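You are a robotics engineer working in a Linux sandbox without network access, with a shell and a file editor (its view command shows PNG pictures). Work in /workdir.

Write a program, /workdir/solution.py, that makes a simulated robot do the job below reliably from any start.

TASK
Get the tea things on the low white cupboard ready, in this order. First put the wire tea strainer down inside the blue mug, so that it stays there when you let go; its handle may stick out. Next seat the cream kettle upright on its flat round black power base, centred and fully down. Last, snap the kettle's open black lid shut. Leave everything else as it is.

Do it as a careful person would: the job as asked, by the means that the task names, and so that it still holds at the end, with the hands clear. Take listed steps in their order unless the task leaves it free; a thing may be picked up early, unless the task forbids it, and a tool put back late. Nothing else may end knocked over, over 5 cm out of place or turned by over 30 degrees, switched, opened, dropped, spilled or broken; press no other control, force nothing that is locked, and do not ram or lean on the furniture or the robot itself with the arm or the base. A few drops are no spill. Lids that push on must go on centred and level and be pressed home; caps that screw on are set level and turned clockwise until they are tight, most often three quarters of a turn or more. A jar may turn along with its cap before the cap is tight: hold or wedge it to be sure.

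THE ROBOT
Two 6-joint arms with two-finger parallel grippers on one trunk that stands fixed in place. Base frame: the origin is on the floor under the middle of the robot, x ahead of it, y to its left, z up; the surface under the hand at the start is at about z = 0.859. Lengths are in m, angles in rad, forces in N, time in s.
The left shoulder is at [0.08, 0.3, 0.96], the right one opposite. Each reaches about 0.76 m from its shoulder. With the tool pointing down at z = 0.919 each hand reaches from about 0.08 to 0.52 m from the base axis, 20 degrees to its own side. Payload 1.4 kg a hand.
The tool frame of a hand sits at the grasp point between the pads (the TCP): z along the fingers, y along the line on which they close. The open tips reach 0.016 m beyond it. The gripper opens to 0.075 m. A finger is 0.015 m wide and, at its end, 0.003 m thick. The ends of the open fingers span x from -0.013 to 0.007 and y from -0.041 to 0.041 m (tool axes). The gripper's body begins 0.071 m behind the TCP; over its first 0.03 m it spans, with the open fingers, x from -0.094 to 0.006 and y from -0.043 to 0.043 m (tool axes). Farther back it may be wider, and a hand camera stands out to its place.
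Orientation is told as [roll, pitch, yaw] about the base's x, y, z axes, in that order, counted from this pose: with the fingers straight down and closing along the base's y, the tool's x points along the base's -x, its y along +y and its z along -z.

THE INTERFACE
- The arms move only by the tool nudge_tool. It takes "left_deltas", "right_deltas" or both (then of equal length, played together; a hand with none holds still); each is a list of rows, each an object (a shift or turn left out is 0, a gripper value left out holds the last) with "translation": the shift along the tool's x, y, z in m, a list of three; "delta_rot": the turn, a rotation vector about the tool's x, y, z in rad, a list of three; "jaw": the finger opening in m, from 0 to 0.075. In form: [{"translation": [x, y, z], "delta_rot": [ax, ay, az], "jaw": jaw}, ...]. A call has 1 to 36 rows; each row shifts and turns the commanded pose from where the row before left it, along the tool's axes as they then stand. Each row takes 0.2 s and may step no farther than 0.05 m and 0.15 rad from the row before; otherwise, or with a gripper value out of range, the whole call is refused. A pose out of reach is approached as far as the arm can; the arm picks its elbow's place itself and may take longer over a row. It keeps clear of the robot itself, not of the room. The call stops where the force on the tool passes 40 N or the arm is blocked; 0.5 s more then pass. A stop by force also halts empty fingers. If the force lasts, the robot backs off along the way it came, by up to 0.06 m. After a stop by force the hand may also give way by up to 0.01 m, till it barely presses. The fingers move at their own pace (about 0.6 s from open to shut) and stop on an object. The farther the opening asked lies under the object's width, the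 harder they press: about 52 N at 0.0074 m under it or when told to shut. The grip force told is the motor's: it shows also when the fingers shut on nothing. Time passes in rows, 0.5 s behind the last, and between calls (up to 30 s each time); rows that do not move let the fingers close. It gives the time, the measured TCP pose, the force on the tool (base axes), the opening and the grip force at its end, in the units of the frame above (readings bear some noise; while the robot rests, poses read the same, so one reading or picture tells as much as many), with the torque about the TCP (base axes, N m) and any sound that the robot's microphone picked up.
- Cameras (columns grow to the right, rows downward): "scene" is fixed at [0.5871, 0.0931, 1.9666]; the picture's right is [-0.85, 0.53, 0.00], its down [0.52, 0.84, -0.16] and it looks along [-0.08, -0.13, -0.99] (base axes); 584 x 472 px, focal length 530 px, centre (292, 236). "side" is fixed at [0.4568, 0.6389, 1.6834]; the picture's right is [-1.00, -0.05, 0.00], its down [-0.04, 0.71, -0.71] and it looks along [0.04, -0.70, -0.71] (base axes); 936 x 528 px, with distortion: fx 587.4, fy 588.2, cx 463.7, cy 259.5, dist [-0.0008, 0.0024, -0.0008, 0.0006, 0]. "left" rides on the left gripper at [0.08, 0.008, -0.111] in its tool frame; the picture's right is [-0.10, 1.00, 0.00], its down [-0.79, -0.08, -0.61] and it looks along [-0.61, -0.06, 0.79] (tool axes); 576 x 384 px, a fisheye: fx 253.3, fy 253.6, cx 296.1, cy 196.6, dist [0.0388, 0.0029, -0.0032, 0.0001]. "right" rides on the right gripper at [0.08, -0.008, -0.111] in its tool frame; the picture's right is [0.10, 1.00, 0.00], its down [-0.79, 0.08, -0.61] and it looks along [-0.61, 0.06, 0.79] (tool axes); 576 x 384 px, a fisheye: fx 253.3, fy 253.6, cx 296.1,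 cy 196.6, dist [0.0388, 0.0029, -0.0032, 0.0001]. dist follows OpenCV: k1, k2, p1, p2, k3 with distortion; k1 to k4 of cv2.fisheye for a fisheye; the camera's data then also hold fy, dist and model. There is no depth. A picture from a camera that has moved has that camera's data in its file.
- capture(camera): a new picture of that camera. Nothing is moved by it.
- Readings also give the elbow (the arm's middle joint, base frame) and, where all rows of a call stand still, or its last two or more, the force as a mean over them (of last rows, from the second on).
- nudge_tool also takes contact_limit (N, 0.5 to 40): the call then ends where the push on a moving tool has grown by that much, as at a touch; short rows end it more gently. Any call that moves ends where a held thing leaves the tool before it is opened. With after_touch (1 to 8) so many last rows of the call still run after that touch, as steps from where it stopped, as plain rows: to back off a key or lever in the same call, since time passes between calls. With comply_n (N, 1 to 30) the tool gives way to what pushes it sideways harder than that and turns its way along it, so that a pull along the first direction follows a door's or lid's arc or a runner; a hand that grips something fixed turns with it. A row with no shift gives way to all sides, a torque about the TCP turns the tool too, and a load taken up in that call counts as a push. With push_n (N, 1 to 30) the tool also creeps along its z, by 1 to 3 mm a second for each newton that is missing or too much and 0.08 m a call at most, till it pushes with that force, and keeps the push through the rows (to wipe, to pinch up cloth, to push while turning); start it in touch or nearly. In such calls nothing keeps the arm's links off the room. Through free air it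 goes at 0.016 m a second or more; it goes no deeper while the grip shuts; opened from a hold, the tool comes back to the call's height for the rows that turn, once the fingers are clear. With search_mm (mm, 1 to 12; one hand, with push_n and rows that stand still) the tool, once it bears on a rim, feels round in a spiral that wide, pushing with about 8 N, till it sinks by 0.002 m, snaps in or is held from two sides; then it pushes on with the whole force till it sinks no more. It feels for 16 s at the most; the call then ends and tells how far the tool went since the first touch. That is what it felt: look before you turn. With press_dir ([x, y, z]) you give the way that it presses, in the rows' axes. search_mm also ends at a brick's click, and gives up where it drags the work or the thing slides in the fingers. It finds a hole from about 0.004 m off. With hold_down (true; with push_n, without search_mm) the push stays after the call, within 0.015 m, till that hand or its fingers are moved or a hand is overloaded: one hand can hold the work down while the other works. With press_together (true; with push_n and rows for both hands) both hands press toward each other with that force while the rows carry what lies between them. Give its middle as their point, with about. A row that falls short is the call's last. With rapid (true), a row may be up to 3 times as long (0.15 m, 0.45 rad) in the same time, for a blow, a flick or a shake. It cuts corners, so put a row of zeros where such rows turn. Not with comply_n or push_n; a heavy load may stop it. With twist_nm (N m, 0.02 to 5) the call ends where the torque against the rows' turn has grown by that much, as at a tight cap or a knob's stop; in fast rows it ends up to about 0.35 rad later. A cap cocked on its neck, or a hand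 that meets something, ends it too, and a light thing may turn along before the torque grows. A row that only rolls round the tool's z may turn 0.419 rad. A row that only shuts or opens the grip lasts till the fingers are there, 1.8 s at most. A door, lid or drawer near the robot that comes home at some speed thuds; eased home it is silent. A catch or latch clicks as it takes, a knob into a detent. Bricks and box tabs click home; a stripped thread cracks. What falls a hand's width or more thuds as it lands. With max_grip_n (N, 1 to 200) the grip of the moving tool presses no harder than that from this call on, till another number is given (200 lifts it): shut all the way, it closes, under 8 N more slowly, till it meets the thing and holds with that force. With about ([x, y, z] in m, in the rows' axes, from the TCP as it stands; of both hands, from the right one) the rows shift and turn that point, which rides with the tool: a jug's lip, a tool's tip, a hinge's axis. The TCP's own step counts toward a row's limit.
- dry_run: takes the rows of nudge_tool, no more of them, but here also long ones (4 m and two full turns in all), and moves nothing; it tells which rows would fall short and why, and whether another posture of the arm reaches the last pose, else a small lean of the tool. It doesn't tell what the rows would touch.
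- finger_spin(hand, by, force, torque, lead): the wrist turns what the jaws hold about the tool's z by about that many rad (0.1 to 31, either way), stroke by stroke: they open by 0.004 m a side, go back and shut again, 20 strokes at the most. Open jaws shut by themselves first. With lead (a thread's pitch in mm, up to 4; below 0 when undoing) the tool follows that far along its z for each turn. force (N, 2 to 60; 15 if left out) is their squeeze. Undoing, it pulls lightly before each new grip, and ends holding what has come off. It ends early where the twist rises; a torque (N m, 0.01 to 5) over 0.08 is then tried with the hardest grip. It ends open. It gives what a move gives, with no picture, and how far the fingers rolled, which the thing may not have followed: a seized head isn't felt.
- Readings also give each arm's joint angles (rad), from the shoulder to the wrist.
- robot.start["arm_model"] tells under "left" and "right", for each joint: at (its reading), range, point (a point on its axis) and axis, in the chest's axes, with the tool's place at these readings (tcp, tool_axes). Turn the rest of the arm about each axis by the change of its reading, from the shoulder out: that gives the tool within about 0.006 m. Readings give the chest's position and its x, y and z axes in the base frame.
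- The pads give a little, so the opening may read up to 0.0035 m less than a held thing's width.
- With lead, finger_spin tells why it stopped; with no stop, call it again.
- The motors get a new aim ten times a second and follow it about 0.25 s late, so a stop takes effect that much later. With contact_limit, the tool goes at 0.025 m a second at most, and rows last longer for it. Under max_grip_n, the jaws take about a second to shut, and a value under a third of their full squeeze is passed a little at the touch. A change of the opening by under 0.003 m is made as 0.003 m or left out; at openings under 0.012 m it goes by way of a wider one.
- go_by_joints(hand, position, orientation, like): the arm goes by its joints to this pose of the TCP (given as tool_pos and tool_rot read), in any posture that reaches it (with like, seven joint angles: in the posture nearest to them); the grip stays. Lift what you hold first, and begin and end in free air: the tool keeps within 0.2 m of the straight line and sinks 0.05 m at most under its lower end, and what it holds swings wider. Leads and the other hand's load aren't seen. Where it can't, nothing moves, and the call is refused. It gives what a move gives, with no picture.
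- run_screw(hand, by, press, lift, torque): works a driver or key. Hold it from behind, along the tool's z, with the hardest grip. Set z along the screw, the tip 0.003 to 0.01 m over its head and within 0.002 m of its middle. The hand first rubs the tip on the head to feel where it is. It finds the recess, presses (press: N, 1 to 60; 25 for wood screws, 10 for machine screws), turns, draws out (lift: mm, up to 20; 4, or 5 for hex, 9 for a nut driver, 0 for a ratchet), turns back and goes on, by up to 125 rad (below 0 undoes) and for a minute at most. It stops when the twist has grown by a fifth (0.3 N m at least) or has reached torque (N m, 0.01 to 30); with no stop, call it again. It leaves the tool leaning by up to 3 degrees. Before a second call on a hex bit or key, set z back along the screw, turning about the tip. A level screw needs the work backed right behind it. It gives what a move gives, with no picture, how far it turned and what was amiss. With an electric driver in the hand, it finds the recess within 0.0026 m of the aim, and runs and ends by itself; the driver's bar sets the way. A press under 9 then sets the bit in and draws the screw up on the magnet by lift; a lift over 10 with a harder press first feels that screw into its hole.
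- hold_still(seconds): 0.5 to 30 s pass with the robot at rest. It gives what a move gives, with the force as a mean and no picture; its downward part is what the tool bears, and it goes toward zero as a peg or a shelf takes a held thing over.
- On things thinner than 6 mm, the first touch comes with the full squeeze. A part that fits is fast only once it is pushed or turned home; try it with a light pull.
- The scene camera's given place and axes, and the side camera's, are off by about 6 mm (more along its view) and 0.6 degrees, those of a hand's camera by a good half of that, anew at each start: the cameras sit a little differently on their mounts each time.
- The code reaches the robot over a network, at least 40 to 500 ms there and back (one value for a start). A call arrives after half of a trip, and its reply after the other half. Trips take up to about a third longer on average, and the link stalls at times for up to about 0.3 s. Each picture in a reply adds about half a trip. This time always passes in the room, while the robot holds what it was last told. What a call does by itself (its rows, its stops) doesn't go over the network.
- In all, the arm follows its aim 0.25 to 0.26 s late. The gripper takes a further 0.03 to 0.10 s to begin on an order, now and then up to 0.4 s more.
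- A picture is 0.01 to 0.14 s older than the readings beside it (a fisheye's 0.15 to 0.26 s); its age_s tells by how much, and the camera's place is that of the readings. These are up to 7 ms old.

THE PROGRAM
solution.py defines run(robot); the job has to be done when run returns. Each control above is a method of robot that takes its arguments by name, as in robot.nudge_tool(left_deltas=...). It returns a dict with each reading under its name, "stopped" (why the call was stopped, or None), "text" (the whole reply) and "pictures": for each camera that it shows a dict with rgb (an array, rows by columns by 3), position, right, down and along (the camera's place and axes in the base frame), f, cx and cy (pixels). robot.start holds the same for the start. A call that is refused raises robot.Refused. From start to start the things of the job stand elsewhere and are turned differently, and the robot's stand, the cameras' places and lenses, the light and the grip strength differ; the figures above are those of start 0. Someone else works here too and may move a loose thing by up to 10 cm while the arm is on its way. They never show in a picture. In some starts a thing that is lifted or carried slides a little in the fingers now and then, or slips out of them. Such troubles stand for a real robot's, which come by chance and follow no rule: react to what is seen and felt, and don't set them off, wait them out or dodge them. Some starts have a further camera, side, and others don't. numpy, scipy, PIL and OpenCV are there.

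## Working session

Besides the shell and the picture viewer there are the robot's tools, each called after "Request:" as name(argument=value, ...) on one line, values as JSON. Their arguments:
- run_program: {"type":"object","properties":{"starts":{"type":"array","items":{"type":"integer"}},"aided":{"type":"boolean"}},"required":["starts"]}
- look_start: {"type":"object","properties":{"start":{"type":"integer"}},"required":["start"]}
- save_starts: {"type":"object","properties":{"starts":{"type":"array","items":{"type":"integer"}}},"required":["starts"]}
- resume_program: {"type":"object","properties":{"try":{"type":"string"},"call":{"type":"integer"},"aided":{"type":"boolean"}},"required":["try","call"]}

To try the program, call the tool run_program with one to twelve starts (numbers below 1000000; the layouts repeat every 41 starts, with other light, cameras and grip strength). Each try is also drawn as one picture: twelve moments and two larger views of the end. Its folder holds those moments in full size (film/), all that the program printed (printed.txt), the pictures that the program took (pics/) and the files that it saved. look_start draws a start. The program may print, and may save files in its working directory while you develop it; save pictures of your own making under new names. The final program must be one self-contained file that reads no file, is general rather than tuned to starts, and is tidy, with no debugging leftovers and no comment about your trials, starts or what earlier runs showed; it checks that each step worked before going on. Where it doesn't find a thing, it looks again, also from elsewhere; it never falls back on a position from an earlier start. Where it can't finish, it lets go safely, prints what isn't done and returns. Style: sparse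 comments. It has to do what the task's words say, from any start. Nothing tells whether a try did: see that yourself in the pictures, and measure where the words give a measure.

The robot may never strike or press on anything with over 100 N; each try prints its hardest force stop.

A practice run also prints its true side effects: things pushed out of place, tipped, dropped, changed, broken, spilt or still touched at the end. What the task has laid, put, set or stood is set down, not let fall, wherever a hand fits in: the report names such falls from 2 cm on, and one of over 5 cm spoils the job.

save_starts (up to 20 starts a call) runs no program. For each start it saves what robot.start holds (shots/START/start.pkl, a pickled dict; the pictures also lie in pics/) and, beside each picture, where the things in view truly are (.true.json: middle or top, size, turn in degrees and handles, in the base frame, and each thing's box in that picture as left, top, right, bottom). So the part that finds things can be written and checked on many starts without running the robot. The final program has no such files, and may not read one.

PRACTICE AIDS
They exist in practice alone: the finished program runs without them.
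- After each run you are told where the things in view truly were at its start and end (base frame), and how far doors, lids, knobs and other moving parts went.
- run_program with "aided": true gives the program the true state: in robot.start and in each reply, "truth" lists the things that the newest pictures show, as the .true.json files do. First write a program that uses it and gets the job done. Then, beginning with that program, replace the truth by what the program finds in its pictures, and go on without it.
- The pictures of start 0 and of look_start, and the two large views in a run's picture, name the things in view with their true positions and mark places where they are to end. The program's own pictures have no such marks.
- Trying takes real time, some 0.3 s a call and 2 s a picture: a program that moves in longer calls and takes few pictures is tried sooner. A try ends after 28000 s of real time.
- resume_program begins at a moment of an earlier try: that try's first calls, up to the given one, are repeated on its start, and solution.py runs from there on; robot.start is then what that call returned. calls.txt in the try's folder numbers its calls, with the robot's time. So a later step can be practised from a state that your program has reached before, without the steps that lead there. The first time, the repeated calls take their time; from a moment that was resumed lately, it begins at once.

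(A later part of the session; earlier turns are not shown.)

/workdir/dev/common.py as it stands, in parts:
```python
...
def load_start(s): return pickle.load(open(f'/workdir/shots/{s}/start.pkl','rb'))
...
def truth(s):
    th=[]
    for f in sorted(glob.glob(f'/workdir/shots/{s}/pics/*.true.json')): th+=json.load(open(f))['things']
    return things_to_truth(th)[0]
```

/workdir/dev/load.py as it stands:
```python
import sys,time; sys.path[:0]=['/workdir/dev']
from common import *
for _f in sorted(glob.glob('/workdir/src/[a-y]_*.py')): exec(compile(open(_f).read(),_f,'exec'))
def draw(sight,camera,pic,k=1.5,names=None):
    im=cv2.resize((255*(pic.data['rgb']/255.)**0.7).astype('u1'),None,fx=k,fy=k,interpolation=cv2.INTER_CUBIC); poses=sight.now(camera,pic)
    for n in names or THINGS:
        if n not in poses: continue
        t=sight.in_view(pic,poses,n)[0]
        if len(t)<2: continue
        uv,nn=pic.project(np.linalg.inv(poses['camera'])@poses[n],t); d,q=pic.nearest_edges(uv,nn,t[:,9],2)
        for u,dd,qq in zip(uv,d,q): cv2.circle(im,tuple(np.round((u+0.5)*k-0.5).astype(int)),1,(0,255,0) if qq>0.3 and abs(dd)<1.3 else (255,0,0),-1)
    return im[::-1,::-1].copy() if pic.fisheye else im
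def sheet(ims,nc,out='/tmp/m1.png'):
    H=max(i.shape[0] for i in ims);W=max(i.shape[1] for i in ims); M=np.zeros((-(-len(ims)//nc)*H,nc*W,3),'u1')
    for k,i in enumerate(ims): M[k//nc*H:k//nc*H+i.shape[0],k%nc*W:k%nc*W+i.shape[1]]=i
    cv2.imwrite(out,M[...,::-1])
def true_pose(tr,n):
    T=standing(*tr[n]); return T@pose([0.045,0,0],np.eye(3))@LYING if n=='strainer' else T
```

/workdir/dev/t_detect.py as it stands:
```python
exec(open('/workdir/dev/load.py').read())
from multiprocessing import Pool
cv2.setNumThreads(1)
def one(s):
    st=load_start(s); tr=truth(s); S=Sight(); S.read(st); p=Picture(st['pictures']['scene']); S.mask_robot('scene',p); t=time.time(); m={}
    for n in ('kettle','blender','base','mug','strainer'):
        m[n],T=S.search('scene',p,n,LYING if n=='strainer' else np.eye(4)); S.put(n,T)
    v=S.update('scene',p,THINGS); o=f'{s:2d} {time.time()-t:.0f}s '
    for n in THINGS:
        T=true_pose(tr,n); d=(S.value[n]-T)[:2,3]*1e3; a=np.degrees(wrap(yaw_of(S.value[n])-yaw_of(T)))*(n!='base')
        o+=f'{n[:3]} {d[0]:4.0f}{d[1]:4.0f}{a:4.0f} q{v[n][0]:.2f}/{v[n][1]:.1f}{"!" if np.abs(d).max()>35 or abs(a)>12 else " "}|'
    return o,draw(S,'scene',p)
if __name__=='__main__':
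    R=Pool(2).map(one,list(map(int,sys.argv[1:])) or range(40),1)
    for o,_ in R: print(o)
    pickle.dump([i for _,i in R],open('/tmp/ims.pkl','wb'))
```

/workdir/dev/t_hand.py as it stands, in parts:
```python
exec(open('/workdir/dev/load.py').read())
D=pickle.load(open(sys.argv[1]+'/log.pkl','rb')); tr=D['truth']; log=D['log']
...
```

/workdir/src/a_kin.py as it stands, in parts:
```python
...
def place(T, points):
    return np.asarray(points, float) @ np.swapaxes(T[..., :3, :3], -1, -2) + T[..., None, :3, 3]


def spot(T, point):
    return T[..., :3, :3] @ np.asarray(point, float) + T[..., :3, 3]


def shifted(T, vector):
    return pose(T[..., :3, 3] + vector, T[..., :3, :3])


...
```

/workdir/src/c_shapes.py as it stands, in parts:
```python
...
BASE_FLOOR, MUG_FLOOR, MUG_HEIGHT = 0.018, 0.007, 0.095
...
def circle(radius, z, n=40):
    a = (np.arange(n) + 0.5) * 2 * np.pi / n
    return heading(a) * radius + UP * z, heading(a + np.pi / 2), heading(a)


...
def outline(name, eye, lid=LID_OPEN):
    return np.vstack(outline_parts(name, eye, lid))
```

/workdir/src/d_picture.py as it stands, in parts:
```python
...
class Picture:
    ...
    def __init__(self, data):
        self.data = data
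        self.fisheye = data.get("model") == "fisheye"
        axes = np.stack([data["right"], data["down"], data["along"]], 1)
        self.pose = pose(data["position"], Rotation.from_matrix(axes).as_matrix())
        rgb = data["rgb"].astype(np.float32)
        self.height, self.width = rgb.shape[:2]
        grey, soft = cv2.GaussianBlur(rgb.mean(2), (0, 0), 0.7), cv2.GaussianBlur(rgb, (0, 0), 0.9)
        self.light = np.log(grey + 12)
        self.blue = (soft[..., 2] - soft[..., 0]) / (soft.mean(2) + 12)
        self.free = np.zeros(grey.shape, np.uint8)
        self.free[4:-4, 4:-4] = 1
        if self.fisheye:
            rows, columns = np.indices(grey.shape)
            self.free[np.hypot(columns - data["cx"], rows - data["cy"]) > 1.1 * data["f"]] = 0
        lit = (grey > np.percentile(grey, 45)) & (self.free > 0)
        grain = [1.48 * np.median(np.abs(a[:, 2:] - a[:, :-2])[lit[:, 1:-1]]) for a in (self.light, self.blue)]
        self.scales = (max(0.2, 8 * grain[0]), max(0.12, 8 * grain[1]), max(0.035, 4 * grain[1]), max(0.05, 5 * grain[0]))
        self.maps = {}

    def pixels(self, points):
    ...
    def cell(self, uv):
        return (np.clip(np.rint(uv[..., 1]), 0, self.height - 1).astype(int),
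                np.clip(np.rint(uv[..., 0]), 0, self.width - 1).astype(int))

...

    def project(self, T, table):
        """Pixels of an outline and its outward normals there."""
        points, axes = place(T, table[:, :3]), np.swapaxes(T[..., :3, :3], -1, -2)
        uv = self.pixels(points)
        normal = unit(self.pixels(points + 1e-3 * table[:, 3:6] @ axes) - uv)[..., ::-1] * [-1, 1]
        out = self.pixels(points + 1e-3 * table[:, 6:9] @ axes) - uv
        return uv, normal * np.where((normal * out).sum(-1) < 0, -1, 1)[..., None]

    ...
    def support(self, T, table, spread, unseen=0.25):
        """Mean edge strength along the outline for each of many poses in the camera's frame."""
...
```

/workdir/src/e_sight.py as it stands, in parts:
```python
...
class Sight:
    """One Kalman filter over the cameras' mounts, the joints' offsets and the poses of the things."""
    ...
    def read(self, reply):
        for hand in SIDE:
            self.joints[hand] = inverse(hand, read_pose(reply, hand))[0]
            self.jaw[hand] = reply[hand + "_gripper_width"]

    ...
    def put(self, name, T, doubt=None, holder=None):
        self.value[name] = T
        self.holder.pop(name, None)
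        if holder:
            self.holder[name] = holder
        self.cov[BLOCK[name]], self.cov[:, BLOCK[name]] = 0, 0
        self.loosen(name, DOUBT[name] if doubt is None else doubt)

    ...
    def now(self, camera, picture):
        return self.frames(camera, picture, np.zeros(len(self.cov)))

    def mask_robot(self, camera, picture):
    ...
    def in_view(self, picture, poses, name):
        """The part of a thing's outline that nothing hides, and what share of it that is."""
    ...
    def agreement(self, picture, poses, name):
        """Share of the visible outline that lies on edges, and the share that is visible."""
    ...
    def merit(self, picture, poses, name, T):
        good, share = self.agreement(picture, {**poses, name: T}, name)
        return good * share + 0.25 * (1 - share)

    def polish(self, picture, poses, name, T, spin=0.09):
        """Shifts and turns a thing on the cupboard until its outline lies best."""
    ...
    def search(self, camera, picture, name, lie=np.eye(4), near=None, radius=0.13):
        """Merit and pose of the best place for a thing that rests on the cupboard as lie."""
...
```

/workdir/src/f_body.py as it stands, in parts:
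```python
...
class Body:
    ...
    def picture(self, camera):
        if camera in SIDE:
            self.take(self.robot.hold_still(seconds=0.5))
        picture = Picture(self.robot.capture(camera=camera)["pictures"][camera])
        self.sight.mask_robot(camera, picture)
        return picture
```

View /tmp/m1.png

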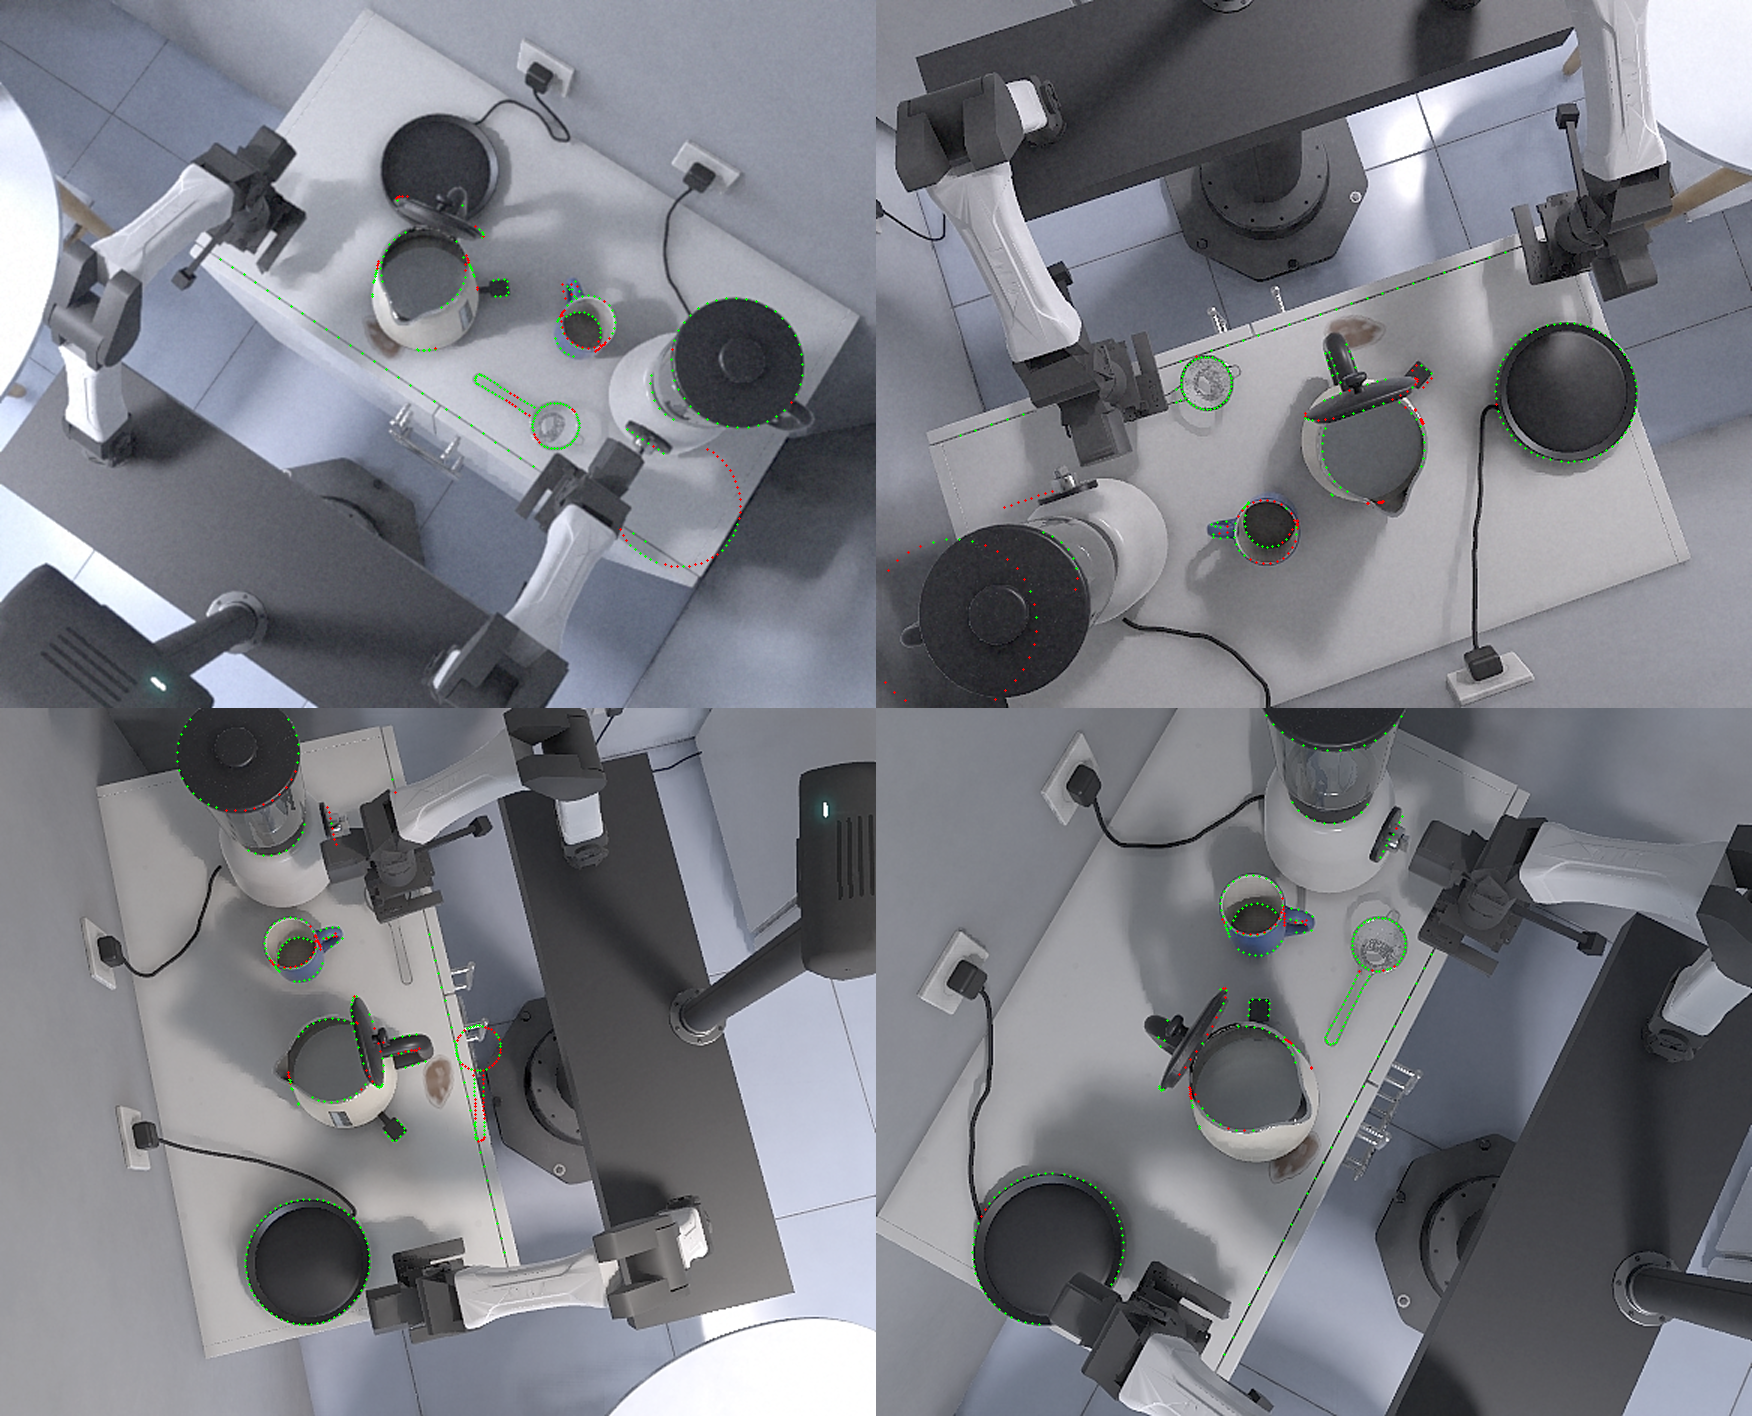

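```bash
cd /workdir; export OMP_NUM_THREADS=1; python - <<'P'
exec(open('/workdir/dev/load.py').read())
for s,n,off in ((18,'base',(7,-6)),(22,'blender',(-14,-9))):
    st=load_start(s); tr=truth(s); S=Sight(); S.read(st); p=Picture(st['pictures']['scene']); S.mask_robot('scene',p)
    poses=S.now('scene',p); T=shifted(true_pose(tr,n),[off[0]*1e-3,off[1]*1e-3,0]); sf=np.linalg.inv(poses['camera'])
    t=outline(n,spot(np.linalg.inv(T),poses['camera'][:3,3]))
    print(s,p.scales,[p.support((sf@T)[None],t,k) for k in (0,1,3)],S.merit(p,poses,n,T)); T2=S.polish(p,poses,n,T,0); print(T2[:2,3]-T[:2,3],S.merit(p,poses,n,T2))
    m,T3=S.search('scene',p,n); print(m,T3[:2,3]-T[:2,3])
    S.put('kettle',S.search('scene',p,'kettle')[1]); poses=S.now('scene',p); print(S.agreement(p,{**poses,n:T},n)); m,T3=S.search('scene',p,n); print(m,T3[:2,3]-T[:2,3])
P
```

```text
18 (0.2, 0.12, 0.035, np.float32(0.09024735)) [array([0.5762]), array([0.6686]), array([0.8714])] 0.38172874636948106
[-0.0022  0.0069] 0.203125
0.37822176665067675 [-0.1329 -0.0897]
(0.34893853505452477, np.float64(0.703125))
0.2934753157198429 [-0.2251 -0.564 ]
22 (0.2, 0.12, 0.035, np.float32(0.090010926)) [array([0.3546]), array([0.6509]), array([0.7798])] 0.2907608695652174
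[ 0.0004 -0.0032] 0.31861441653707756
0.423369235889886 [-0.0011 -0.051 ]
(0.2962962962962963, np.float64(0.8804347826086957))
0.423097457937015 [-0.0012 -0.0509]
```

```bash
cd /workdir; export OMP_NUM_THREADS=1; python - <<'P'
exec(open('/workdir/dev/load.py').read())
ims=[]
for s,n,off in ((18,'base',(7,-6)),(22,'blender',(-14,-9))):
    st=load_start(s); tr=truth(s); S=Sight(); S.read(st); p=Picture(st['pictures']['scene']); S.mask_robot('scene',p)
    T=shifted(true_pose(tr,n),[off[0]*1e-3,off[1]*1e-3,0]); S.put(n,T); poses=S.now('scene',p)
    im=draw(S,'scene',p,4.0); u=p.pixels(spot(np.linalg.inv(poses['camera'])@T,[0,0,0.15*(n!='base')]))*4; x0,y0=np.maximum(u.astype(int)-330,0); ims.append(im[y0:y0+660,x0:x0+660])
sheet(ims,2)
P
```

```text
(no output)
```

View /tmp/m1.png

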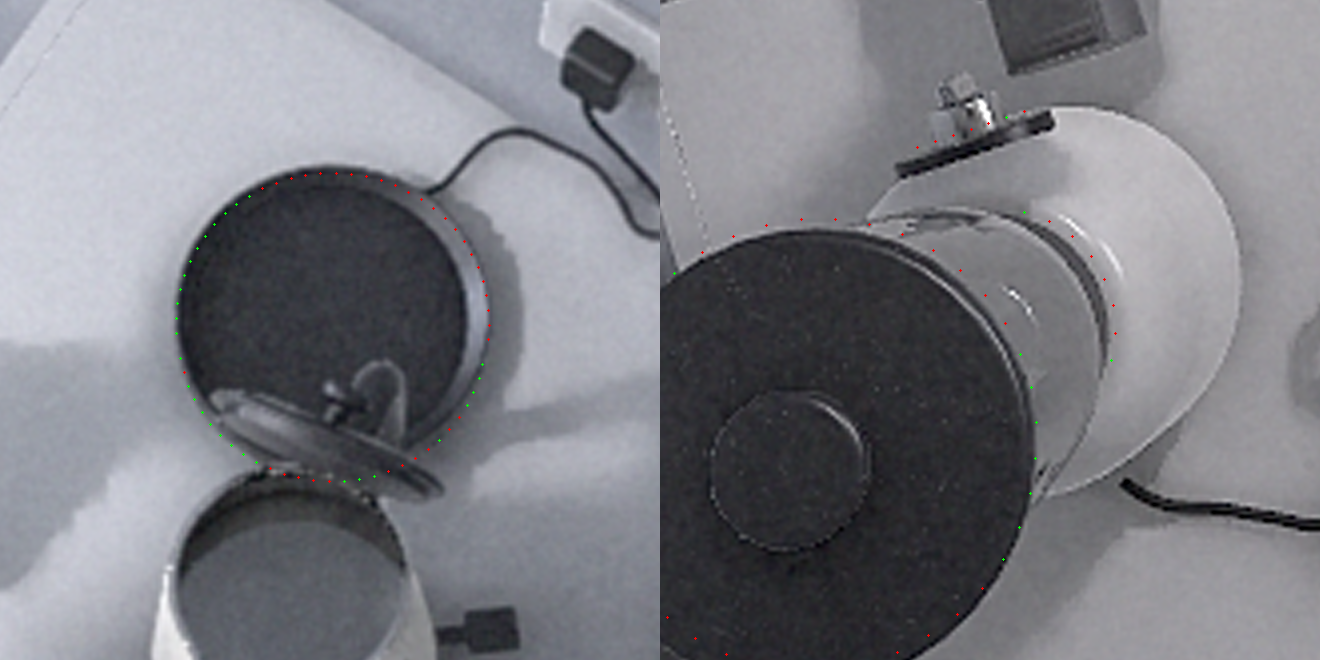

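```bash
cd /workdir; python - <<'P'
s=open('src/e_sight.py').read()
s=s.replace('''        good, share = self.agreement(picture, {**poses, name: T}, name)
        return good * share + 0.25 * (1 - share)
''','''        table, share = self.in_view(picture, {**poses, name: T}, name)
        if len(table) < 8:
            return 0.25
        seen = np.linalg.inv(poses["camera"]) @ T
        good = (self.agreement(picture, {**poses, name: T}, name)[0] + picture.support(seen[None], table, 2)[0]) / 2
        if name == "base" or (name == "blender" and not picture.fisheye):
            good *= 0.4 + 0.6 * picture.dark_share(place(seen, circle(0.05, BASE_FLOOR if name == "base" else 0.356)[0]))
        return good * share + 0.25 * (1 - share)
''')
open('src/e_sight.py','w').write(s)
s=open('src/d_picture.py').read()
s=s.replace('''    def project(self, T, table):''','''    def dark_share(self, points):
        cells = self.cell(self.pixels(points))
        return np.mean(self.light[cells] < self.bright - 0.55)

    def project(self, T, table):''')
s=s.replace('''        self.maps = {}
''','''        self.bright = np.percentile(self.light[self.free > 0], 85)
        self.maps = {}
''')
open('src/d_picture.py','w').write(s)
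s=open('dev/t_detect.py').read()
s=s.replace("q{v[n][0]:.2f}/{v[n][1]:.1f}","m{m[n]:.2f} q{v[n][0]:.2f}/{v[n][1]:.1f}")
open('dev/t_detect.py','w').write(s)
P
export OMP_NUM_THREADS=1; python dev/t_detect.py > /tmp/det.txt; grep '!' /tmp/det.txt; python - <<'P'
import re,numpy as np
M=np.array([[float(x) for x in re.findall(r' m(\d\.\d\d)',l)] for l in open('/tmp/det.txt')]); print(np.sort(M,0)[:4], np.median(M,0))
P
grep -E '^(18|22)' /tmp/det.txt
```

```text
39 7s ket    0 -22   1 m0.68 q0.73/0.8 |mug    1 -27  -2 m0.70 q0.66/1.0 |bas    0 -27  -0 m0.99 q1.00/1.0 |str  -79 237 -11 m0.51 q0.41/1.0!|ble   -0 -26  -0 m0.75 q0.75/0.8 |
[[0.53 0.47 0.51 0.49 0.37]
 [0.53 0.5  0.57 0.51 0.4 ]
 [0.54 0.53 0.62 0.59 0.5 ]
 [0.59 0.53 0.69 0.69 0.51]] [0.69  0.61  0.84  0.84  0.625]
18 7s ket    6  -4  -1 m0.53 q0.64/0.7 |mug    8  -3   4 m0.59 q0.53/1.0 |bas    7  -6   0 m0.51 q0.76/0.7 |str    7  -6   0 m0.75 q0.78/1.0 |ble    6  -4  -0 m0.87 q0.95/0.9 |
22 7s ket  -12  -8  -0 m0.62 q0.60/0.9 |mug  -14  -8   1 m0.47 q0.45/1.0 |bas  -14 -11  -0 m0.97 q0.98/1.0 |str  -13  -8   0 m0.69 q1.00/0.6 |ble  -12  -6   0 m0.56 q0.88/0.9 |
```

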